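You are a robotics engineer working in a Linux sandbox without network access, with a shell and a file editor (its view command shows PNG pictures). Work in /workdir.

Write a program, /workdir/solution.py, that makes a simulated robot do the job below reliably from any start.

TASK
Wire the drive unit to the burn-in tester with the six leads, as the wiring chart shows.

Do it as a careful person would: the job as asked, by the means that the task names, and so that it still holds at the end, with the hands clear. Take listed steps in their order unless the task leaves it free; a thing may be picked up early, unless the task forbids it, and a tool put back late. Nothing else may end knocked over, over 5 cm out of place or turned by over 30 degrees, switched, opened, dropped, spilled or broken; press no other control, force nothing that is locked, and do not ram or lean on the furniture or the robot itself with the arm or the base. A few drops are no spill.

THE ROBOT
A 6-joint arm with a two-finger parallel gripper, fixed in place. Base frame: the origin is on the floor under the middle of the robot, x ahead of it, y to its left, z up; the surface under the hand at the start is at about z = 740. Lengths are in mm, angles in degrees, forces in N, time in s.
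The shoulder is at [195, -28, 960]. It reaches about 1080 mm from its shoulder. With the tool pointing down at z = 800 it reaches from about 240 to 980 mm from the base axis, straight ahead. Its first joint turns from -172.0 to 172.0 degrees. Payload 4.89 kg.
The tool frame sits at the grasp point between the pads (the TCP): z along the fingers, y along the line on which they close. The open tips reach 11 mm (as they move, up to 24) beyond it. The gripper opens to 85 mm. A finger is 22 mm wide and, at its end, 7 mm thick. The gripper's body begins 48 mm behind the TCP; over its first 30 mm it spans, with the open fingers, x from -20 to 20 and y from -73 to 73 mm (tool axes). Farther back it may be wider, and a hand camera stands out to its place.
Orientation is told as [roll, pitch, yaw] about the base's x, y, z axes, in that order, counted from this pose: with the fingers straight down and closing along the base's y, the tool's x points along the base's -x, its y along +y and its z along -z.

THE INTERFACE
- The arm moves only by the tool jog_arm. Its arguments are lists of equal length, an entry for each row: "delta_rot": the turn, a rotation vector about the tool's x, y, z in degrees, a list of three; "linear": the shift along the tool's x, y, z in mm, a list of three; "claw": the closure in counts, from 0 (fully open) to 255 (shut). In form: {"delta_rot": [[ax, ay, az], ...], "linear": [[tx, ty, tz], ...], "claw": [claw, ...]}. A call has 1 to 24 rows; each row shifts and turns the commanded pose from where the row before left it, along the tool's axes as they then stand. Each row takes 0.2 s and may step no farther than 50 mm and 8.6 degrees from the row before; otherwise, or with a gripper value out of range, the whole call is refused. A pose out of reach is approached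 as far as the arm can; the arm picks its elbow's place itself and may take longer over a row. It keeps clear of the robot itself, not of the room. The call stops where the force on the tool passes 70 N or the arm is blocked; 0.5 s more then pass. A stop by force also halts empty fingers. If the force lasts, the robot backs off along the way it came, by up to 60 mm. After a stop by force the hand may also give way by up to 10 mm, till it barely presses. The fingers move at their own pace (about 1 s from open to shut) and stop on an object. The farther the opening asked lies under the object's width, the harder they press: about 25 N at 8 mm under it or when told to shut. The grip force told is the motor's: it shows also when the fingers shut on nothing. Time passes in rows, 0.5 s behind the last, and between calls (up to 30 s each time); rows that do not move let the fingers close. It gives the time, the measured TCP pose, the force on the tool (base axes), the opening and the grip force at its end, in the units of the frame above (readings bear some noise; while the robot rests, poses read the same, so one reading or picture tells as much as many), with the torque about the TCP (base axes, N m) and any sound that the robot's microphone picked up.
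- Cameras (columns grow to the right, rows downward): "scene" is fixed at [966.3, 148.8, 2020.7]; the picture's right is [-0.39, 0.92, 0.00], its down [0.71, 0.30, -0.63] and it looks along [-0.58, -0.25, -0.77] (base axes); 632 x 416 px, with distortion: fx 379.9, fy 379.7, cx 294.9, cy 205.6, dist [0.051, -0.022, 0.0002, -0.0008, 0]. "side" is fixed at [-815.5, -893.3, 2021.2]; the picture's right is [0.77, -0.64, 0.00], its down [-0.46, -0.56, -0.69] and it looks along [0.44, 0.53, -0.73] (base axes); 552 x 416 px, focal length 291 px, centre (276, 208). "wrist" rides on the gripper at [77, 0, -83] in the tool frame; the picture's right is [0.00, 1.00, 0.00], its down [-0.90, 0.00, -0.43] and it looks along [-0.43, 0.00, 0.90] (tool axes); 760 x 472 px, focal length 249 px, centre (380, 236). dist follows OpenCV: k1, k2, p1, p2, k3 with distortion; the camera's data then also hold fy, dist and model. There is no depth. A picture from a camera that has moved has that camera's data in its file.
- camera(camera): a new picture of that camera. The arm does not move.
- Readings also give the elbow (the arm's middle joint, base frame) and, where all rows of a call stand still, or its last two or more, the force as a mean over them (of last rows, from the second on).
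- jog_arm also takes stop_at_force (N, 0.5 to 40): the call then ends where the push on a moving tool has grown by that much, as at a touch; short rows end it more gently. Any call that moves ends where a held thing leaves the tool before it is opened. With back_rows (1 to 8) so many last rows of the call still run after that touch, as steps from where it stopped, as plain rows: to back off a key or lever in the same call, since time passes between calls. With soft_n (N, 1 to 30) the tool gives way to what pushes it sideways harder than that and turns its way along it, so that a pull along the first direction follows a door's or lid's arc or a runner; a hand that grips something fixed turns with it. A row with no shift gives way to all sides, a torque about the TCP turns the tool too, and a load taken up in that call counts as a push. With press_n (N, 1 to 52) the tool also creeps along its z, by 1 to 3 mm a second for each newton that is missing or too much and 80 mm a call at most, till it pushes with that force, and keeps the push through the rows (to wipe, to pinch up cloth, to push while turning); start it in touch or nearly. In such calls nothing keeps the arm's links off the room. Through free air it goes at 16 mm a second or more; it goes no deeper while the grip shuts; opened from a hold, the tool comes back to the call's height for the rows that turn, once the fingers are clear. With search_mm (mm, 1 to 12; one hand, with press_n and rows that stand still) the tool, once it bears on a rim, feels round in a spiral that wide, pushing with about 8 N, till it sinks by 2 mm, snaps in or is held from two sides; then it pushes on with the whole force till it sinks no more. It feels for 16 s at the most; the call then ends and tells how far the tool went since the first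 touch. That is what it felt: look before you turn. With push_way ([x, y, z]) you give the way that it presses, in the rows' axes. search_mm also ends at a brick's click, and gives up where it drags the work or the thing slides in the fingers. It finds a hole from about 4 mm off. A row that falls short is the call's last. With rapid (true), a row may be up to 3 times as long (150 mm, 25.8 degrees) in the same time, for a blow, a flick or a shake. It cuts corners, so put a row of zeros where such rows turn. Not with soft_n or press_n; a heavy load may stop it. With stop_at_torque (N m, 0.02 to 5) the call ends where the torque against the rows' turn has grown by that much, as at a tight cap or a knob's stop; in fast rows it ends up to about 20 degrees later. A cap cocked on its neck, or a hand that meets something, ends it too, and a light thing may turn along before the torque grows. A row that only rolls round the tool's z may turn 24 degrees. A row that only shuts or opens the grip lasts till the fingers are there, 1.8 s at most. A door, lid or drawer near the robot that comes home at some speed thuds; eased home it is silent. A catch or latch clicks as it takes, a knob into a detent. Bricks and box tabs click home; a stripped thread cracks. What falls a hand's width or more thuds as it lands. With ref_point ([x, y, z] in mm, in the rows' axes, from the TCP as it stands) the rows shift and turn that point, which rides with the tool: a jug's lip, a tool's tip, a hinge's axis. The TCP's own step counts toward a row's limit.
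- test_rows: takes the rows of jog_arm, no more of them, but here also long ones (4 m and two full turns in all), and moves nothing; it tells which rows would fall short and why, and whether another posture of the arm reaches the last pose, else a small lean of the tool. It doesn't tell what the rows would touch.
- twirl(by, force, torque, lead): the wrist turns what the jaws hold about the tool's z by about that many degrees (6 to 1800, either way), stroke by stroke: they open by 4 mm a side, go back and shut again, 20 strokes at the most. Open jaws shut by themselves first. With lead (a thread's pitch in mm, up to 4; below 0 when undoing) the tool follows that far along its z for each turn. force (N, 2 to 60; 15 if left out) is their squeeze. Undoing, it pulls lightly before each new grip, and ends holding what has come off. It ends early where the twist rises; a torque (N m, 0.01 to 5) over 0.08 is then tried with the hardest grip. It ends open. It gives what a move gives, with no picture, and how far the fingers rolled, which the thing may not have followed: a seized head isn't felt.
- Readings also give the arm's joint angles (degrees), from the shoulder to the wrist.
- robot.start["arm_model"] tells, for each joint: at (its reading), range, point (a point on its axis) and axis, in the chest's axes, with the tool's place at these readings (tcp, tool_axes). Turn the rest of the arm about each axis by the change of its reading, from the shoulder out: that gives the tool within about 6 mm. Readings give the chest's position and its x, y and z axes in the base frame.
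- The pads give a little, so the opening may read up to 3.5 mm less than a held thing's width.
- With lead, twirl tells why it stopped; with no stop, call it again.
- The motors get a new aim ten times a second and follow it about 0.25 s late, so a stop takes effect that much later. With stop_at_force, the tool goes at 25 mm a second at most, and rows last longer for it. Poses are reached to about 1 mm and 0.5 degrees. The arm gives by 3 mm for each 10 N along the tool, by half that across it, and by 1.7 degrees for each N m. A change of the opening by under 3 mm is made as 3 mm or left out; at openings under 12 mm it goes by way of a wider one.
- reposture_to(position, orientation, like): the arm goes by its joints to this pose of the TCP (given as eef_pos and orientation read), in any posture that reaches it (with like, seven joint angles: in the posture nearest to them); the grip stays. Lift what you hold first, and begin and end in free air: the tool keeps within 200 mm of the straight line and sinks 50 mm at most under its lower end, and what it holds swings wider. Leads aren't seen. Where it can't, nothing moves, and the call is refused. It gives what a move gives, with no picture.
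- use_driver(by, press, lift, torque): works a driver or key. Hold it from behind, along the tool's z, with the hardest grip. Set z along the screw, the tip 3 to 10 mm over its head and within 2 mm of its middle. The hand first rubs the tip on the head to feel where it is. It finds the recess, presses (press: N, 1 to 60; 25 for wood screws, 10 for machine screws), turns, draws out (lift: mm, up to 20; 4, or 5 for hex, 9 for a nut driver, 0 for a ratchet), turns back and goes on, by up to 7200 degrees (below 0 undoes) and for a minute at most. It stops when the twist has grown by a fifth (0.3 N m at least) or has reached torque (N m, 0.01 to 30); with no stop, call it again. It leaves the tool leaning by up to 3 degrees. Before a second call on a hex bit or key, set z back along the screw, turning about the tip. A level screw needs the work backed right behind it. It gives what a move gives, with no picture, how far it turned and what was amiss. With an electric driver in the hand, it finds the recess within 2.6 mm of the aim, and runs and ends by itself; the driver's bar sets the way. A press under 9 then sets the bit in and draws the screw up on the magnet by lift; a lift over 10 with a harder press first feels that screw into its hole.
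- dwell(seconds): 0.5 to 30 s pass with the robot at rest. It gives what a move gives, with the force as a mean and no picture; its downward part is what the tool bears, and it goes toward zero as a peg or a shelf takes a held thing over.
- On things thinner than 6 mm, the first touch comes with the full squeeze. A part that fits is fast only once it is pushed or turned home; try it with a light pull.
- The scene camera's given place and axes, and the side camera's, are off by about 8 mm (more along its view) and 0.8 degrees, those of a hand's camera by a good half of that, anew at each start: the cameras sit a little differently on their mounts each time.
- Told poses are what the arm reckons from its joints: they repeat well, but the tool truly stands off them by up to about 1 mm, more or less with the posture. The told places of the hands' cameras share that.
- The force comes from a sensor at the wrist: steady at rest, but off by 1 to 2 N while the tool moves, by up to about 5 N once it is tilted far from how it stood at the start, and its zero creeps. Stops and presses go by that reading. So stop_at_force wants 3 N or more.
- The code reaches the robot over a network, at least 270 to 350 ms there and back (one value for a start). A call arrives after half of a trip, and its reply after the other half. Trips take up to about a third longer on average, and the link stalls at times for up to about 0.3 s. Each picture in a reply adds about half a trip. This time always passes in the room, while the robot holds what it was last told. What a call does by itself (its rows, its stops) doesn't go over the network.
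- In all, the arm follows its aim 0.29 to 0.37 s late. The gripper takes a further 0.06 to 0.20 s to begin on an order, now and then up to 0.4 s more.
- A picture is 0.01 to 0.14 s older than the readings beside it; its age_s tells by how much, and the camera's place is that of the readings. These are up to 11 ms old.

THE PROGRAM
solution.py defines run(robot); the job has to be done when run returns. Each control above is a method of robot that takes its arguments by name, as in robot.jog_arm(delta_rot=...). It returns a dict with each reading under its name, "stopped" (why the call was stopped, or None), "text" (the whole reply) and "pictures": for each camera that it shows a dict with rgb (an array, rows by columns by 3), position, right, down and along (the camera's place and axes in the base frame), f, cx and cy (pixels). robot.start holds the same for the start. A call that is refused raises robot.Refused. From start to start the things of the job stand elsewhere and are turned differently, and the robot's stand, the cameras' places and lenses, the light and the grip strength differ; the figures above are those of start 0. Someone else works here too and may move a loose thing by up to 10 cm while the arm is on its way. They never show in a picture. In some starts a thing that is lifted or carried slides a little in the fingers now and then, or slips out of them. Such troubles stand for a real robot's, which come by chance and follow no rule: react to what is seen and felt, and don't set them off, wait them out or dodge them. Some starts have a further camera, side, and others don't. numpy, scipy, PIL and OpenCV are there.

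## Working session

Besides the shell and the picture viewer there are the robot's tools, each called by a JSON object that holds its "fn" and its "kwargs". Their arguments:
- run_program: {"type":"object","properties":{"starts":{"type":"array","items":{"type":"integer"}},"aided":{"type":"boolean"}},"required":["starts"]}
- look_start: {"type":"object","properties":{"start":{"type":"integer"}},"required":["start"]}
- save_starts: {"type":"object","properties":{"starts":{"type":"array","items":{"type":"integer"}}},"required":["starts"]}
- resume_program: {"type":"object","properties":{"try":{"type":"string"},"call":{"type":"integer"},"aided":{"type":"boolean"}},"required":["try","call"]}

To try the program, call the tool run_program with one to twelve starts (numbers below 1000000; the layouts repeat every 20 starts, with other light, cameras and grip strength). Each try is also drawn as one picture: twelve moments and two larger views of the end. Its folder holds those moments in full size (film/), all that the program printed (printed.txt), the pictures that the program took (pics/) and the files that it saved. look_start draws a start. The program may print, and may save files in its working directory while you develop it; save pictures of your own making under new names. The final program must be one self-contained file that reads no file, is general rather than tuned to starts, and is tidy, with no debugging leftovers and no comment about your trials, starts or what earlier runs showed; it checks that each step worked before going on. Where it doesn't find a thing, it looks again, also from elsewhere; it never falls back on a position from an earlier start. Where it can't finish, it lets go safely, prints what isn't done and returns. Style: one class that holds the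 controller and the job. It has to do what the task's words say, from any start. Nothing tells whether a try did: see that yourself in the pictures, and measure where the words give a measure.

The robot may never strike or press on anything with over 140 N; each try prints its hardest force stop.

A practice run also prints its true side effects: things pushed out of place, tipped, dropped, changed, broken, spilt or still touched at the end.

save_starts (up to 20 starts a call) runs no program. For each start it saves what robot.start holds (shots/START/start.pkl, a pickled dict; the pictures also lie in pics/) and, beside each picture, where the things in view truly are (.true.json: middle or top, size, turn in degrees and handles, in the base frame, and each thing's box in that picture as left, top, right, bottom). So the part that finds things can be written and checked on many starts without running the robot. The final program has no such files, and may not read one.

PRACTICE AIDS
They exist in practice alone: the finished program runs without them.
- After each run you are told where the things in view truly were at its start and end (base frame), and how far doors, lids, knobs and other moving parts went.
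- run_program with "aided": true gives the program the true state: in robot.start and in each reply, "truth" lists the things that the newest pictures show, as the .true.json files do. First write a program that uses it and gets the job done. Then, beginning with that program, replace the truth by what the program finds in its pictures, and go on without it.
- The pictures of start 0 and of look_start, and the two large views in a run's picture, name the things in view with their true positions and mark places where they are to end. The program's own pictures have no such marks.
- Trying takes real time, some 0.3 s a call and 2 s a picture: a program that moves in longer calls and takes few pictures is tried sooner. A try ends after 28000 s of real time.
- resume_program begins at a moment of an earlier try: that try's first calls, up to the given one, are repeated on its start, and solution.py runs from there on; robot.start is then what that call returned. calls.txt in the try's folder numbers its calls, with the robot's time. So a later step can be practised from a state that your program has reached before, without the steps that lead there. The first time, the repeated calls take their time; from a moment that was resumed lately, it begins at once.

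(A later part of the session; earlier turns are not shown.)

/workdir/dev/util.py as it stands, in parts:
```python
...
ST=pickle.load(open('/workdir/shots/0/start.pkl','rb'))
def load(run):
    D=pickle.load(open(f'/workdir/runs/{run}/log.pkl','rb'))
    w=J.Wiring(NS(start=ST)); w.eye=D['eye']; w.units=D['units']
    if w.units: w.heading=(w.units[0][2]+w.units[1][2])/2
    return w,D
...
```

View /workdir/pics/t2.png

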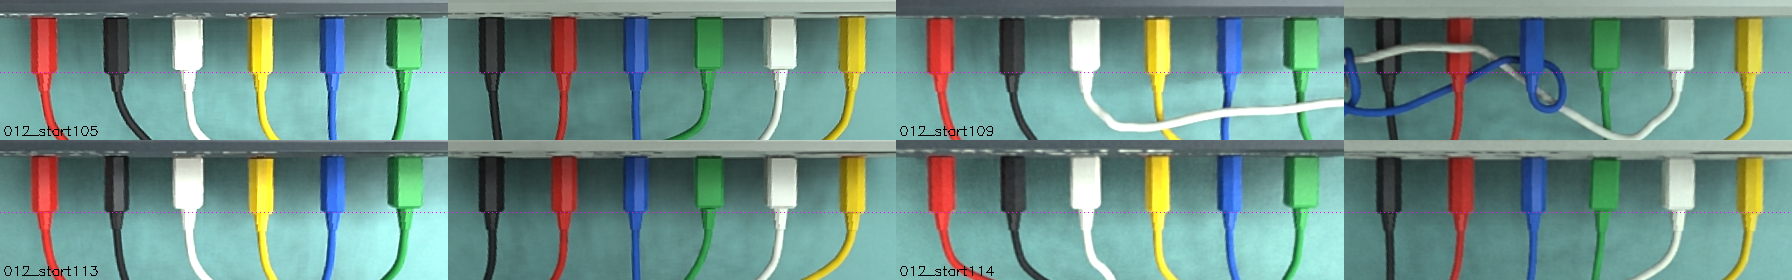

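```bash
cd /workdir/dev && cat ends.py; tail -60 ../runs/017_start306/notes.txt | cut -c1-170; echo; tail -42 ../runs/017_start303/notes.txt | cut -c1-170
```

```text
# ends.py run... : last two inspection views, rectified
from util import *
ims=[]
for r in sys.argv[1:]:
    w,D=load(r); row=[]
    for k in (0,1):
        c=w.panel_point(w.units[k],0,0,5)
        L=[L for L in D['log'] if np.linalg.norm(np.array(L['pic']['position'])-np.r_[c[:2],975])<8][-1]
        v=w.make_view(L['pic'])
        R,O=np.meshgrid(np.arange(-112,112,.5),np.arange(-8,62,.5))
        im=u8(w.sample(v,v.rgb,w.panel_point(w.units[k],R,0,O)),1.1).copy()
        im[int((28+8)/.5),::4]=(255,0,255)
        if k==0: cv2.putText(im,r,(3,135),0,.45,(0,0,0),1)
        ims.append(im)
save('t2.png',grid(ims,4))
1254s p155 c585 push 17.3 True 12.2 [0.60 3.90 1.10]
1266s p157 c592 plug [blue [487.1 -481.5 746.0] 22.0 0.84] 0 [[blue [488.2 -481.6 746.0] 22.0 0.90]]
1266s p157 c592 blocked 21.2 21.2 True
1269s p158 c594 draw [blue [488.2 -481.6 746.0] 22.0 0.90] [1.12 [443.7 -499.6 746.0] 22.0 [422.5 -478.4 746.0] -26.5]
1279s p158 c597 down [0.12 -0.13 -0.10] [0.50 0.90 2.10]
1281s p158 c598 pinch 3.20
1288s p158 c601 drawn [0.02 -0.51 4.00] 3.20
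1300s p159 c606 STOP None [-32.2 5.1 -0.29] [0.40 0.30 1.40]
1300s p160 c607 seat red 0 0.25 13.5 6.5
1300s p160 c607 seat yellow 0 0.25 12.0 5.9
1300s p160 c607 seat green 0 -0.25 16.0 6.5
1300s p160 c607 seat blue 0 -5.0 0.00 0.00
1300s p160 c607 seat black 0 -0.25 12.1 5.8
1300s p160 c607 seat white 0 0.25 16.6 7.4
1302s p160 c608 STOP None [109.6 136.5 -0.49] [1.00 0.00 1.60]
1302s p161 c609 seat red 1 0.25 13.7 6.4
1302s p161 c609 seat yellow 1 -0.50 13.2 1.77
1302s p161 c609 seat green 1 0.00 19.5 8.7
1302s p161 c609 seat blue 1 0.25 15.6 7.2
1302s p161 c609 seat black 1 0.00 12.1 5.8
1302s p161 c609 seat white 1 6.8 10.8 6.2
1312s p161 c613 home white 1 6.5 1.39 True 14.1
1321s p161 c617 STOP None [-22.0 7.9 -0.69] [1.20 0.80 1.30]
1321s p162 c618 seat red 1 0.25 12.4 5.9
1321s p162 c618 seat yellow 1 1.00 12.3 5.8
1321s p162 c618 seat green 1 0.50 14.5 6.7
1321s p162 c618 seat blue 1 0.75 12.5 6.0
1321s p162 c618 seat black 1 0.50 12.7 6.0
1321s p162 c618 seat white 1 0.25 15.4 6.7
1326s p164 c622 plug [blue [472.6 -451.2 746.0] 31.0 0.85] 0 [[blue [473.4 -451.6 746.0] 30.0 0.90]]
1326s p164 c622 blocked 0.00 0.00 True
1331s p165 c624 pre 0.86 3.50 0.07 0.00
1336s p165 c626 down [0.03 -0.06 -0.40] [0.90 1.00 1.80]
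1338s p166 c628 grip 12.2 [0.78 1.19 1.87] 0.00
1338s p166 c628 carry False False
1354s p167 c634 stage 11.5 [0.40 1.20 1.10] False
1359s p168 c637 front 11.5 [0.10 1.10 1.40] [-0.52 0.70 0.02]
1364s p168 c639 push 16.2 True 11.5 [-0.70 2.30 3.10]
1373s p168 c643 STOP None [-21.6 7.1 0.81] [0.70 0.60 1.00]
1373s p169 c644 seat red 0 0.00 13.3 6.5
1373s p169 c644 seat yellow 0 0.50 12.2 5.8
1373s p169 c644 seat green 0 0.00 15.1 6.3
1373s p169 c644 seat blue 0 0.25 12.4 5.7
1373s p169 c644 seat black 0 0.00 11.6 5.7
1373s p169 c644 seat white 0 0.25 16.3 7.7
1376s p169 c645 STOP None [102.3 122.5 -0.09] [0.50 0.50 1.70]
1376s p170 c646 seat red 1 0.25 13.1 6.0
1376s p170 c646 seat yellow 1 0.50 18.8 8.9
1376s p170 c646 seat green 1 -0.25 19.6 8.4
1376s p170 c646 seat blue 1 0.00 15.1 6.9
1376s p170 c646 seat black 1 -0.25 11.4 5.7
1376s p170 c646 seat white 1 7.0 11.7 5.9
1386s p170 c650 home white 1 6.8 1.35 True 14.1
1394s p170 c654 STOP None [-22.6 7.7 0.31] [0.50 0.70 1.30]
1394s p171 c655 seat red 1 0.25 12.4 5.8
1394s p171 c655 seat yellow 1 1.00 12.3 5.8
1394s p171 c655 seat green 1 0.25 14.8 6.5
1394s p171 c655 seat blue 1 0.50 12.7 6.1
1394s p171 c655 seat black 1 0.00 12.7 6.0
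1394s p171 c655 seat white 1 0.50 15.4 6.7

1242s p153 c583 seat red 1 1.50 12.3 5.9
1242s p153 c583 seat yellow 1 2.00 13.1 6.1
1242s p153 c583 seat green 1 2.00 14.8 6.5
1242s p153 c583 seat blue 1 1.75 12.2 5.9
1242s p153 c583 seat black 1 1.00 12.2 6.0
1242s p153 c583 seat white 1 2.00 15.3 6.8
1248s p155 c587 plug [white [374.7 -470.6 745.7] -27.0 0.87] 0 [[white [375.2 -469.6 745.7] -26.0 0.91]]
1248s p155 c587 blocked 0.00 0.00 True
1251s p156 c589 pre 0.86 4.00 0.84 0.00
1256s p156 c591 down [0.03 -0.35 0.41] [0.30 -1.00 0.40]
1258s p157 c593 grip 14.1 [0.18 -1.15 0.74] 0.00
1258s p157 c593 carry False False
1279s p158 c599 stage 14.1 [0.30 -1.10 -0.50] False
1284s p159 c602 front 14.1 [0.70 -0.90 0.40] [0.42 0.31 0.12]
1289s p159 c604 push 10.9 True 14.1 [-1.10 1.10 1.90]
1299s p160 c609 seat red 0 1.50 13.0 6.1
1299s p160 c609 seat yellow 0 1.50 12.6 5.9
1299s p160 c609 seat green 0 1.25 15.7 6.7
1299s p160 c609 seat blue 0 1.50 12.5 6.0
1299s p160 c609 seat black 0 1.25 11.6 5.4
1299s p160 c609 seat white 0 1.75 15.5 7.1
1302s p161 c611 seat red 1 1.50 12.2 5.9
1302s p161 c611 seat yellow 1 2.00 13.1 6.1
1302s p161 c611 seat green 1 2.00 14.7 6.5
1302s p161 c611 seat blue 1 1.75 12.2 5.8
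1302s p161 c611 seat black 1 0.75 12.3 6.1
1302s p161 c611 seat white 1 2.00 15.2 6.7
1312s p161 c615 home yellow 1 1.25 8.7 True 11.5
1316s p161 c617 snag stopped in row 1: the force on the tool changed by as much as was asked; the commanded pose now lies on the row's line, as far along as the tool got 
1320s p161 c620 snag stopped in row 1: the force on the tool changed by as much as was asked; the commanded pose now lies on the row's line, as far along as the tool got 
1323s p161 c622 snag stopped in row 1: the force on the tool changed by as much as was asked; the commanded pose now lies on the row's line, as far along as the tool got 
1328s p161 c625 snag stopped in row 2: the force on the tool changed by as much as was asked; the commanded pose now lies on the row's line, as far along as the tool got 
1344s p161 c632 home green 1 1.25 7.7 True 14.1
1360s p161 c639 home white 1 1.25 8.6 True 14.1
1364s p161 c641 snag stopped in row 1: the force on the tool changed by as much as was asked; the commanded pose now lies on the row's line, as far along as the tool got 
1370s p161 c644 snag stopped in row 2: the force on the tool changed by as much as was asked; the commanded pose now lies on the row's line, as far along as the tool got 
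1378s p162 c649 seat red 1 1.50 12.2 5.8
1378s p162 c649 seat yellow 1 2.00 13.1 6.1
1378s p162 c649 seat green 1 2.00 14.7 6.5
1378s p162 c649 seat blue 1 1.50 12.2 5.9
1378s p162 c649 seat black 1 1.00 12.2 6.0
1378s p162 c649 seat white 1 2.00 15.1 6.7
```

```bash
cd /workdir/dev && cat show.py; python3 - <<'EOF'
from util import *
w,D=load('017_start306')
for i,L in enumerate(D['log']):
    if i<36 or i>160: print(i,np.round(L['p']),np.round(np.array(L['pic']['position'])),np.round(L['pic']['along'],2))
print(w.units)
print(ST['arm_model'])
EOF
```

```text
# show.py run cols scale idx...: upright wrist pictures (lower clear part)
from util import *
r=sys.argv[1]; w,D=load(r); cols=int(sys.argv[2]); sc=float(sys.argv[3])
ims=[]
for i in map(int,sys.argv[4:]):
    v=w.make_view(D['log'][i]['pic'])
    hw=int(min(380,930/cols/sc))
    im=u8(v.rgb[40:340,380-hw:380+hw][::-1,::-1],1.1)
    im=cv2.resize(im,None,fx=sc,fy=sc,interpolation=cv2.INTER_CUBIC)
    cv2.putText(im,f"p{i}",(3,14),0,.5,(255,255,0),1); ims.append(im)
save('t1.png',grid(ims,cols))
0 [ 131. -515. 1123.] [  55. -516. 1206.] [ 0.43 -0.   -0.9 ]
1 [ 473. -473. 1020.] [ 396. -396. 1044.] [ 0.62 -0.62 -0.49]
2 [ 552. -475.  980.] [ 475. -396.  965.] [ 0.69 -0.71 -0.16]
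3 [ 753. -420.  911.] [ 735. -318.  953.] [ 0.14 -0.76 -0.64]
4 [ 724. -450.  870.] [ 644. -371.  864.] [ 0.68 -0.69 -0.25]
5 [ 518. -655.  868.] [ 439. -575.  863.] [ 0.68 -0.69 -0.25]
6 [ 491. -683.  910.] [ 388. -665.  953.] [ 0.76 -0.13 -0.64]
7 [ 565. -497.  995.] [ 489. -422.  959.] [ 0.71 -0.71  0.02]
8 [ 589. -521.  993.] [ 544. -475. 1085.] [ 0.21 -0.21 -0.95]
9 [ 552. -576.  872.] [ 508. -529.  965.] [ 0.21 -0.22 -0.95]
10 [ 500. -507.  791.] [ 473. -425.  863.] [ 0.18 -0.52 -0.84]
11 [ 499. -508.  766.] [ 471. -425.  837.] [ 0.18 -0.52 -0.83]
12 [ 525. -586.  822.] [ 464. -525.  893.] [ 0.39 -0.39 -0.83]
13 [ 558. -618.  800.] [ 496. -556.  872.] [ 0.39 -0.39 -0.83]
14 [ 590. -521.  992.] [ 545. -476. 1085.] [ 0.21 -0.22 -0.95]
15 [ 654. -554.  871.] [ 609. -509.  964.] [ 0.21 -0.22 -0.95]
16 [ 586. -502.  792.] [ 501. -482.  863.] [ 0.54 -0.13 -0.83]
17 [ 586. -503.  765.] [ 501. -482.  837.] [ 0.53 -0.14 -0.83]
18 [ 756. -356.  822.] [ 694. -295.  894.] [ 0.39 -0.39 -0.83]
19 [ 788. -387.  800.] [ 728. -325.  871.] [ 0.39 -0.4  -0.83]
20 [ 589. -520.  992.] [ 544. -475. 1085.] [ 0.21 -0.21 -0.95]
21 [ 680. -527.  872.] [ 635. -482.  964.] [ 0.21 -0.21 -0.95]
22 [ 618. -466.  790.] [ 556. -404.  861.] [ 0.39 -0.39 -0.83]
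23 [ 619. -465.  765.] [ 556. -405.  838.] [ 0.4  -0.38 -0.84]
24 [ 478. -641.  822.] [ 417. -578.  893.] [ 0.39 -0.39 -0.83]
25 [ 510. -672.  800.] [ 448. -610.  872.] [ 0.39 -0.39 -0.83]
26 [ 589. -520.  991.] [ 544. -475. 1084.] [ 0.21 -0.22 -0.95]
27 [ 752. -530.  892.] [ 706. -485.  985.] [ 0.22 -0.21 -0.95]
28 [ 686. -479.  956.] [ 641. -433. 1050.] [ 0.21 -0.22 -0.95]
29 [ 610. -472.  770.] [ 523. -472.  841.] [ 0.55 -0.   -0.83]
30 [ 777. -519.  882.] [ 724. -477.  972.] [ 0.27 -0.21 -0.94]
31 [ 704. -602.  881.] [ 653. -558.  973.] [ 0.25 -0.22 -0.94]
32 [ 590. -520.  992.] [ 545. -475. 1086.] [ 0.21 -0.21 -0.95]
33 [ 726. -518.  873.] [ 681. -472.  966.] [ 0.21 -0.21 -0.95]
34 [ 658. -468.  790.] [ 572. -460.  862.] [ 0.54 -0.06 -0.84]
35 [ 658. -468.  765.] [ 572. -460.  837.] [ 0.55 -0.05 -0.84]
161 [ 706. -597.  882.] [ 658. -551.  973.] [ 0.23 -0.23 -0.95]
162 [ 574. -725.  881.] [ 525. -676.  970.] [ 0.25 -0.26 -0.93]
163 [ 589. -522.  993.] [ 545. -477. 1086.] [ 0.21 -0.21 -0.95]
164 [ 518. -497.  872.] [ 474. -452.  965.] [ 0.21 -0.21 -0.95]
165 [ 454. -463.  790.] [ 379. -507.  863.] [ 0.48  0.27 -0.84]
166 [ 454. -463.  765.] [ 379. -507.  837.] [ 0.48  0.27 -0.84]
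167 [ 654. -457.  822.] [ 593. -395.  893.] [ 0.39 -0.4  -0.83]
168 [ 686. -490.  799.] [ 626. -428.  871.] [ 0.38 -0.39 -0.84]
169 [ 780. -521.  883.] [ 731. -472.  972.] [ 0.25 -0.25 -0.93]
170 [ 698. -611.  882.] [ 652. -562.  972.] [ 0.24 -0.24 -0.94]
171 [ 573. -725.  882.] [ 524. -677.  972.] [ 0.25 -0.25 -0.93]
172 [ 561. -492. 1047.] [ 516. -447. 1140.] [ 0.21 -0.21 -0.95]
[array([ 759.04, -485.77,  -45.07,  780.04]), array([ 553.86, -690.8 ,  -45.07,  779.95])]
{'at': [-101.52, 13.65, 0.0, 84.97, 98.63, 90.01, -101.52], 'range': [[-170.0, 170.0], [-95.0, 112.0], [0.0, 0.0], [2.0, 164.0], [-66.0, 273.0], [-170.0, 170.0], [-175.0, 175.0]], 'point': [[60.0, 0.0, 0.0], [195.2, -27.6, 0.0], [195.2, -27.6, 0.0], [46.8, -99.7, 413.0], [-30.6, -479.5, 354.3], [93.9, -504.8, 354.3], [73.9, -602.8, 254.3]], 'axis': [[0.0, 0.0, 1.0], [0.9799, -0.1997, 0.0], [0.0, 0.0, 0.0], [0.9799, -0.1997, 0.0], [-0.9799, 0.1997, 0.0], [0.1997, 0.9799, -0.0003], [-0.0002, -0.0002, -1.0]], 'slides': [False, False, False, False, False, False, False], 'tcp': [73.9, -602.9, 112.2], 'tool_axes': [[-1.0, -0.0001, 0.0002], [-0.0001, 1.0, -0.0002], [-0.0002, -0.0002, -1.0]]}
```

```bash
cd /workdir/dev && head -3 ../runs/017_start308/notes.txt | cut -c1-200; head -30 ../runs/017_start308/calls.txt | cut -c1-260; python3 - <<'EOF'
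from util import *
w,D=load('017_start308')
for i,L in enumerate(D['log'][:9]): print(i,np.round(L['p']),np.round(np.array(L['pic']['position'])),np.round(L['pic']['along'],2))
print(w.units)
EOF
grep -h "STOP None" ../runs/01[567]*/notes.txt | awk '{print $2}' | sort | uniq -c | sort -k1nr | head; grep -c "STOP None" ../runs/01[567]*/notes.txt
```

```text
23s p7 c15 [3.62 -0.65 -2.49 0.02 -0.13 0.03] {'red': (0, 1), 'yellow': (3, 5), 'green': (5, 3), 'blue': (4, 2), 'black': (1, 0), 'white': (2, 4)}
34s p8 c18 STOP None [-138.7 -45.6 40.4] [-0.40 -0.70 0.20]
34s p9 c19 plug [black [929.7 -298.0 746.0] -13.7 0.00] 0 [[black [909.8 -302.9 746.0] -31.0 0.72] [black [887.3 -340.7 746.0] -31.0 0.69]]
1 2.4 s jog_arm
2 4.8 s jog_arm
3 5.2 s camera
4 7.1 s jog_arm
5 7.5 s camera
6 10.2 s jog_arm
7 10.7 s camera
8 13.2 s jog_arm
9 13.6 s camera
10 16.4 s jog_arm
11 16.8 s camera
12 19.2 s jog_arm
13 19.6 s camera
14 23.2 s jog_arm
15 23.6 s camera
16 26.7 s jog_arm
17 27.1 s camera
18 33.8 s jog_arm
19 34.2 s camera
20 37.2 s jog_arm
21 37.7 s camera
22 39.5 s jog_arm
23 42.7 s jog_arm
24 44.5 s jog_arm
25 44.8 s camera
26 46.4 s jog_arm
27 49.4 s jog_arm
28 54.0 s jog_arm
29 61.4 s jog_arm
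30 63.1 s jog_arm
0 [ 601. -112. 1067.] [ 525. -113. 1150.] [ 0.43  0.   -0.9 ]
1 [ 446. -446. 1020.] [ 369. -368. 1044.] [ 0.62 -0.62 -0.49]
2 [ 515. -449.  980.] [ 436. -371.  965.] [ 0.7  -0.69 -0.17]
3 [ 716. -389.  910.] [ 699. -286.  953.] [ 0.13 -0.76 -0.64]
4 [ 690. -414.  870.] [ 610. -335.  864.] [ 0.69 -0.68 -0.25]
5 [ 484. -618.  871.] [ 405. -538.  865.] [ 0.68 -0.69 -0.25]
6 [ 456. -647.  910.] [ 354. -629.  952.] [ 0.76 -0.13 -0.64]
7 [ 532. -462.  996.] [ 457. -386.  959.] [ 0.71 -0.71  0.02]
8 [ 556. -484.  992.] [ 511. -438. 1085.] [ 0.21 -0.21 -0.95]
[array([ 725.26, -449.31,  -45.13,  780.01]), array([ 520.04, -654.25,  -45.02,  779.99])]
      3 p53
      2 p103
      2 p78
      1 p107
      1 p108
      1 p113
      1 p114
      1 p118
      1 p121
      1 p122
../runs/015_start102/notes.txt:0
../runs/015_start111/notes.txt:0
../runs/015_start112/notes.txt:0
../runs/015_start115/notes.txt:2
../runs/015_start117/notes.txt:2
../runs/015_start119/notes.txt:0
../runs/015_start136/notes.txt:0
../runs/015_start138/notes.txt:0
../runs/016_start202/notes.txt:1
../runs/016_start205/notes.txt:0
../runs/016_start209/notes.txt:0
../runs/016_start211/notes.txt:0
../runs/016_start213/notes.txt:0
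../runs/016_start214/notes.txt:0
../runs/016_start215/notes.txt:0
../runs/016_start217/notes.txt:1
../runs/017_start300/notes.txt:1
../runs/017_start301/notes.txt:0
../runs/017_start303/notes.txt:1
../runs/017_start304/notes.txt:0
../runs/017_start306/notes.txt:38
../runs/017_start307/notes.txt:0
../runs/017_start308/notes.txt:1
../runs/017_start310/notes.txt:0
```

```bash
cd /workdir/runs && for r in 015* 016* 017*; do echo -n "$r: "; grep " seat " $r/notes.txt | tail -12 | awk '{printf "%s%s=%s ", substr($5,1,3),$6,$7}'; echo; done; grep -h " home " 01[567]*/notes.txt | cut -d' ' -f4- | awk '{print}' | column -c 200
```

```text
015_start102: red0=0.50 yel0=0.50 gre0=0.00 blu0=0.25 bla0=0.75 whi0=0.50 red1=0.75 yel1=1.00 gre1=0.00 blu1=0.25 bla1=0.50 whi1=0.50 
015_start111: red0=0.50 yel0=0.50 gre0=0.00 blu0=0.25 bla0=-0.25 whi0=0.75 red1=0.25 yel1=0.75 gre1=0.25 blu1=0.75 bla1=0.50 whi1=0.75 
015_start112: red0=0.75 yel0=0.75 gre0=0.50 blu0=1.00 bla0=0.25 whi0=1.00 red1=0.75 yel1=0.75 gre1=0.75 blu1=0.75 bla1=0.50 whi1=0.75 
015_start115: red0=0.75 yel0=0.75 gre0=0.50 blu0=0.75 bla0=0.25 whi0=1.00 red1=0.50 yel1=0.25 gre1=0.25 blu1=0.25 bla1=0.75 whi1=0.50 
015_start117: red0=1.00 yel0=1.00 gre0=0.50 blu0=1.00 bla0=1.00 whi0=1.25 red1=0.75 yel1=0.75 gre1=0.75 blu1=0.75 bla1=0.25 whi1=1.25 
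015_start119: red0=1.00 yel0=1.00 gre0=0.50 blu0=1.00 bla0=0.50 whi0=1.25 red1=1.25 yel1=1.50 gre1=1.25 blu1=1.25 bla1=1.25 whi1=1.50 
015_start136: red0=0.50 yel0=0.50 gre0=0.00 blu0=0.50 bla0=0.25 whi0=0.50 red1=0.00 yel1=0.25 gre1=0.75 blu1=0.25 bla1=0.25 whi1=0.25 
015_start138: red0=1.00 yel0=1.00 gre0=0.75 blu0=1.00 bla0=0.50 whi0=1.00 red1=0.75 yel1=0.50 gre1=0.50 blu1=0.75 bla1=0.50 whi1=0.50 
016_start202: red0=0.50 yel0=0.75 gre0=0.50 blu0=0.50 bla0=0.50 whi0=1.00 red1=0.50 yel1=1.25 gre1=0.50 blu1=0.50 bla1=0.25 whi1=0.50 
016_start205: red0=0.75 yel0=0.50 gre0=0.25 blu0=0.50 bla0=0.00 whi0=0.75 red1=0.50 yel1=0.25 gre1=0.25 blu1=0.50 bla1=0.25 whi1=0.75 
016_start209: red1=0.00 yel1=0.50 gre1=0.25 blu1=0.50 bla1=0.25 whi1=7.5 red1=0.25 yel1=0.25 gre1=0.25 blu1=0.50 bla1=0.00 whi1=0.75 
016_start211: red0=0.75 yel0=1.00 gre0=0.25 blu0=0.50 bla0=0.00 whi0=1.00 red1=0.75 yel1=0.75 gre1=0.75 blu1=0.75 bla1=0.50 whi1=1.00 
016_start213: red0=0.50 yel0=0.50 gre0=-0.25 blu0=0.25 bla0=-0.25 whi0=0.75 red1=0.50 yel1=0.75 gre1=0.25 blu1=0.75 bla1=0.50 whi1=1.00 
016_start214: red0=1.25 yel0=1.75 gre0=1.25 blu0=1.50 bla0=1.25 whi0=2.00 red1=1.25 yel1=1.50 gre1=1.50 blu1=1.50 bla1=1.00 whi1=1.75 
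016_start215: red0=0.75 yel0=1.00 gre0=0.50 blu0=0.75 bla0=0.00 whi0=0.75 red1=0.75 yel1=1.00 gre1=1.00 blu1=0.75 bla1=0.50 whi1=1.00 
016_start217: red0=1.00 yel0=1.00 gre0=1.25 blu0=1.00 bla0=0.25 whi0=1.25 red1=0.75 yel1=0.75 gre1=0.75 blu1=0.50 bla1=0.50 whi1=0.75 
017_start300: red0=1.25 yel0=1.00 gre0=0.75 blu0=1.50 bla0=1.00 whi0=1.75 red1=0.75 yel1=0.50 gre1=1.00 blu1=0.50 bla1=0.25 whi1=0.50 
017_start301: red0=0.50 yel0=1.00 gre0=0.25 blu0=0.25 bla0=0.00 whi0=0.75 red1=0.75 yel1=0.75 gre1=0.75 blu1=0.75 bla1=0.75 whi1=0.75 
017_start303: red1=1.50 yel1=2.00 gre1=2.00 blu1=1.75 bla1=0.75 whi1=2.00 red1=1.50 yel1=2.00 gre1=2.00 blu1=1.50 bla1=1.00 whi1=2.00 
017_start304: red0=0.25 yel0=0.50 gre0=0.00 blu0=0.25 bla0=-0.25 whi0=0.50 red1=0.25 yel1=0.50 gre1=0.00 blu1=0.50 bla1=0.00 whi1=0.50 
017_start306: red1=0.25 yel1=0.50 gre1=-0.25 blu1=0.00 bla1=-0.25 whi1=7.0 red1=0.25 yel1=1.00 gre1=0.25 blu1=0.50 bla1=0.00 whi1=0.50 
017_start307: red0=0.25 yel0=0.50 gre0=0.25 blu0=0.50 bla0=-0.25 whi0=0.75 red1=0.00 yel1=0.00 gre1=0.00 blu1=0.25 bla1=-0.25 whi1=0.25 
017_start308: red0=0.75 yel0=0.50 gre0=-0.25 blu0=0.25 bla0=0.25 whi0=1.00 red1=1.00 yel1=0.50 gre1=0.25 blu1=0.50 bla1=0.25 whi1=1.00 
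017_start310: red0=0.25 yel0=0.25 gre0=-0.25 blu0=0.00 bla0=0.00 whi0=0.50 red1=0.25 yel1=0.50 gre1=0.25 blu1=0.25 bla1=0.25 whi1=0.50 bash: column: command not found
```

```bash
cd /workdir/runs && grep " home " 01[567]*/notes.txt | sed 's/notes.txt://' | cut -c1-100; grep -h "STOP None" 015_start115/notes.txt 015_start117/notes.txt 016*/notes.txt 017_start30[03]/notes.txt; sed -n 1,400p 017_start307/notes.txt | grep -n -B3 -A12 "home green 0" | cut -c1-150 | head -60
```

```text
015_start102/202s p37 c109 home black 1 1.25 3.68 True 12.4
015_start102/599s p104 c318 home black 1 3.25 3.28 True 12.4
015_start102/642s p111 c342 home black 1 2.50 2.88 True 12.4
015_start102/719s p123 c382 home black 0 1.50 2.42 True 12.4
015_start111/164s p31 c91 home red 0 1.25 8.2 True 12.0
015_start111/434s p75 c229 home blue 1 1.50 8.2 True 12.0
015_start111/485s p82 c255 home blue 1 1.25 7.6 True 11.6
015_start115/278s p54 c161 home red 0 2.00 6.4 True 11.9
015_start115/296s p56 c171 home red 1 1.50 5.6 True 11.9
015_start115/363s p68 c211 home black 0 1.25 1.97 True 11.6
015_start115/634s p117 c364 home red 0 1.75 3.24 True 11.6
015_start115/646s p117 c370 home white 0 2.00 1.73 True 14.0
015_start115/665s p119 c380 home red 1 1.50 7.3 True 11.9
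015_start117/519s p90 c271 home white 0 1.25 0.94 True 14.1
015_start117/563s p97 c295 home white 0 1.25 0.94 True 14.1
015_start117/619s p104 c321 home red 0 3.50 4.01 True 12.5
015_start117/631s p104 c327 home white 0 1.25 1.01 True 14.1
015_start117/995s p189 c537 home red 0 2.50 2.86 True 11.5
015_start117/1234s p239 c665 home white 0 4.00 3.33 True 14.1
015_start117/1299s p250 c701 home blue 0 1.25 1.33 True 11.5
015_start117/1312s p250 c707 home white 0 1.25 -0.05 True 14.1
015_start117/1356s p257 c731 home white 0 1.25 0.66 True 14.1
015_start136/375s p67 c200 home green 0 1.25 9.6 True 13.9
015_start138/328s p60 c180 home red 0 1.50 1.31 True 11.6
015_start138/347s p62 c190 home red 1 1.25 7.2 True 11.6
016_start202/1388s p174 c642 home yellow 0 1.25 1.94 True 11.2
016_start202/1545s p193 c719 home yellow 0 1.50 2.33 True 11.6
016_start202/1620s p200 c754 home yellow 0 1.25 1.94 True 11.6
016_start202/1799s p219 c836 home yellow 0 1.25 1.37 True 11.6
016_start202/1908s p232 c891 home yellow 0 1.25 1.44 True 11.6
016_start202/1979s p239 c926 home yellow 0 1.50 2.33 True 11.6
016_start202/2050s p246 c961 home yellow 0 1.50 1.90 True 11.6
016_start202/2351s p278 c1091 home yellow 1 1.25 2.46 True 11.6
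016_start202/2420s p285 c1122 home green 1 1.25 1.72 True 14.1
016_start202/2656s p316 c1236 home yellow 1 1.25 2.18 True 11.6
016_start202/2809s p335 c1309 home yellow 1 2.75 3.04 True 11.2
016_start202/2957s p348 c1375 home yellow 1 1.50 3.13 True 11.6
016_start202/3020s p355 c1405 home yellow 1 3.00 3.79 True 11.6
016_start202/3189s p374 c1479 home yellow 1 2.25 2.47 True 11.6
016_start202/3360s p393 c1560 home yellow 1 1.25 2.67 True 11.2
016_start202/3429s p400 c1591 home yellow 1 2.75 4.17 True 11.6
016_start202/3593s p419 c1671 home yellow 1 1.25 1.82 True 11.6
016_start202/3730s p432 c1732 home yellow 1 1.25 2.25 True 11.6
016_start209/314s p42 c154 home yellow 0 8.2 15.1 True 12.3
016_start209/1009s p124 c476 home white 1 7.2 10.8 True 14.0
016_start214/680s p80 c306 home yellow 0 6.2 7.1 True 11.7
016_start217/794s p102 c376 home yellow 0 1.25 3.21 True 11.5
016_start217/1188s p145 c553 home yellow 0 1.25 2.43 True 11.2
016_start217/1210s p147 c564 home red 1 1.25 7.2 True 11.5
017_start300/844s p104 c396 home yellow 0 8.5 15.9 True 11.2
017_start303/808s p103 c377 home yellow 1 1.25 9.0 True 12.0
017_start303/984s p121 c456 home red 0 1.50 8.0 True 11.1
017_start303/1312s p161 c615 home yellow 1 1.25 8.7 True 11.5
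017_start303/1344s p161 c632 home green 1 1.25 7.7 True 14.1
017_start303/1360s p161 c639 home white 1 1.25 8.6 True 14.1
017_start306/993s p122 c460 home white 0 4.25 5.2 True 14.1
017_start306/1206s p148 c559 home white 1 4.75 1.33 True 14.1
017_start306/1312s p161 c613 home white 1 6.5 1.39 True 14.1
017_start306/1386s p170 c650 home white 1 6.8 1.35 True 14.1
017_start307/379s p48 c176 home green 0 11.0 -0.17 True 0.00
267s p53 c155 STOP None [8.8 -8.7 -12.0] [36.8 -37.5 -38.1]
269s p53 c156 STOP None [-9.8 8.1 9.7] [-0.20 0.20 0.30]
606s p103 c315 STOP None [7.8 -4.42 -21.1] [39.5 -24.0 -48.3]
609s p103 c316 STOP None [-6.8 6.0 22.4] [0.90 -0.50 0.40]
2944s p346 c1368 STOP None [-4.41 -18.2 2.81] [-0.30 0.60 0.80]
1178s p144 c548 STOP None [-10.6 -31.0 10.1] [0.20 0.30 -0.50]
620s p78 c292 STOP None [14.2 13.4 -1.19] [0.50 -0.60 -0.20]
939s p118 c437 STOP None [-16.5 -2.69 -39.3] [0.50 -0.10 -0.80]
94-372s p48 c173 seat blue 0 -0.25 13.0 6.3
95-372s p48 c173 seat black 0 -5.0 0.00 0.00
96-372s p48 c173 seat white 0 -5.0 0.00 0.00
97:379s p48 c176 home green 0 11.0 -0.17 True 0.00
98-389s p49 c181 seat red 0 0.25 12.6 6.1
99-389s p49 c181 seat yellow 0 -5.0 0.00 0.00
100-389s p49 c181 seat green 0 11.5 11.3 3.41
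101-389s p49 c181 seat blue 0 -0.25 13.1 6.4
102-389s p49 c181 seat black 0 -5.0 0.00 0.00
103-389s p49 c181 seat white 0 -5.0 0.01 0.00
104-392s p50 c183 seat red 1 0.00 12.4 5.5
105-392s p50 c183 seat yellow 1 -5.0 0.00 0.00
106-392s p50 c183 seat green 1 -5.0 0.00 0.00
107-392s p50 c183 seat blue 1 0.00 12.2 5.7
108-392s p50 c183 seat black 1 -5.0 0.00 0.00
109-392s p50 c183 seat white 1 -5.0 0.02 0.00
```

```bash
cd /workdir/dev && python3 show.py 017_start307 3 1.6 48 49 50 51 54 55 && grep -n "p4[5-9] \|p5[0-5] " ../runs/017_start307/notes.txt | grep -v "seat" | cut -c1-170
```

```text
85:331s p45 c157 plug [green [563.9 -451.6 745.5] -67.0 0.77] 1 [[green [563.0 -451.0 745.5] -68.0 0.87]]
86:331s p45 c157 blocked 1.00 1.00 False
87:334s p46 c159 draw [green [563.0 -451.0 745.5] -68.0 0.87] [8.7 [438.4 -390.5 745.5] 32.5 [412.6 -487.1 745.5] 70.8]
88:345s p46 c162 down [-0.10 0.14 -0.10] [0.20 -0.10 0.90]
89:347s p46 c163 pinch 2.90
90:358s p46 c167 drawn [0.55 -0.40 4.90] 2.90
97:379s p48 c176 home green 0 11.0 -0.17 True 0.00
110:395s p51 c185 blocked 82.2 82.2 False
111:395s p51 c185 blocked 122.7 122.7 False
112:399s p52 c187 plug [green [573.2 -421.1 745.5] 18.0 0.75] 1 [[green [563.7 -398.9 745.5] 20.0 0.89] [green [573.1 -420.6 745.5] 20.0 0.88]]
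113:399s p52 c187 blocked 82.2 82.2 False
114:402s p53 c189 draw [green [573.1 -420.6 745.5] 20.0 0.88] [12.6 [368.8 -516.8 745.5] -1.00 [218.8 -516.8 745.5] -13.4]
115:411s p53 c192 down [0.11 -0.65 0.00] [0.10 -0.20 0.80]
116:413s p53 c193 pinch 2.90
117:428s p53 c197 drawn [-0.08 -0.37 4.10] 2.90
```

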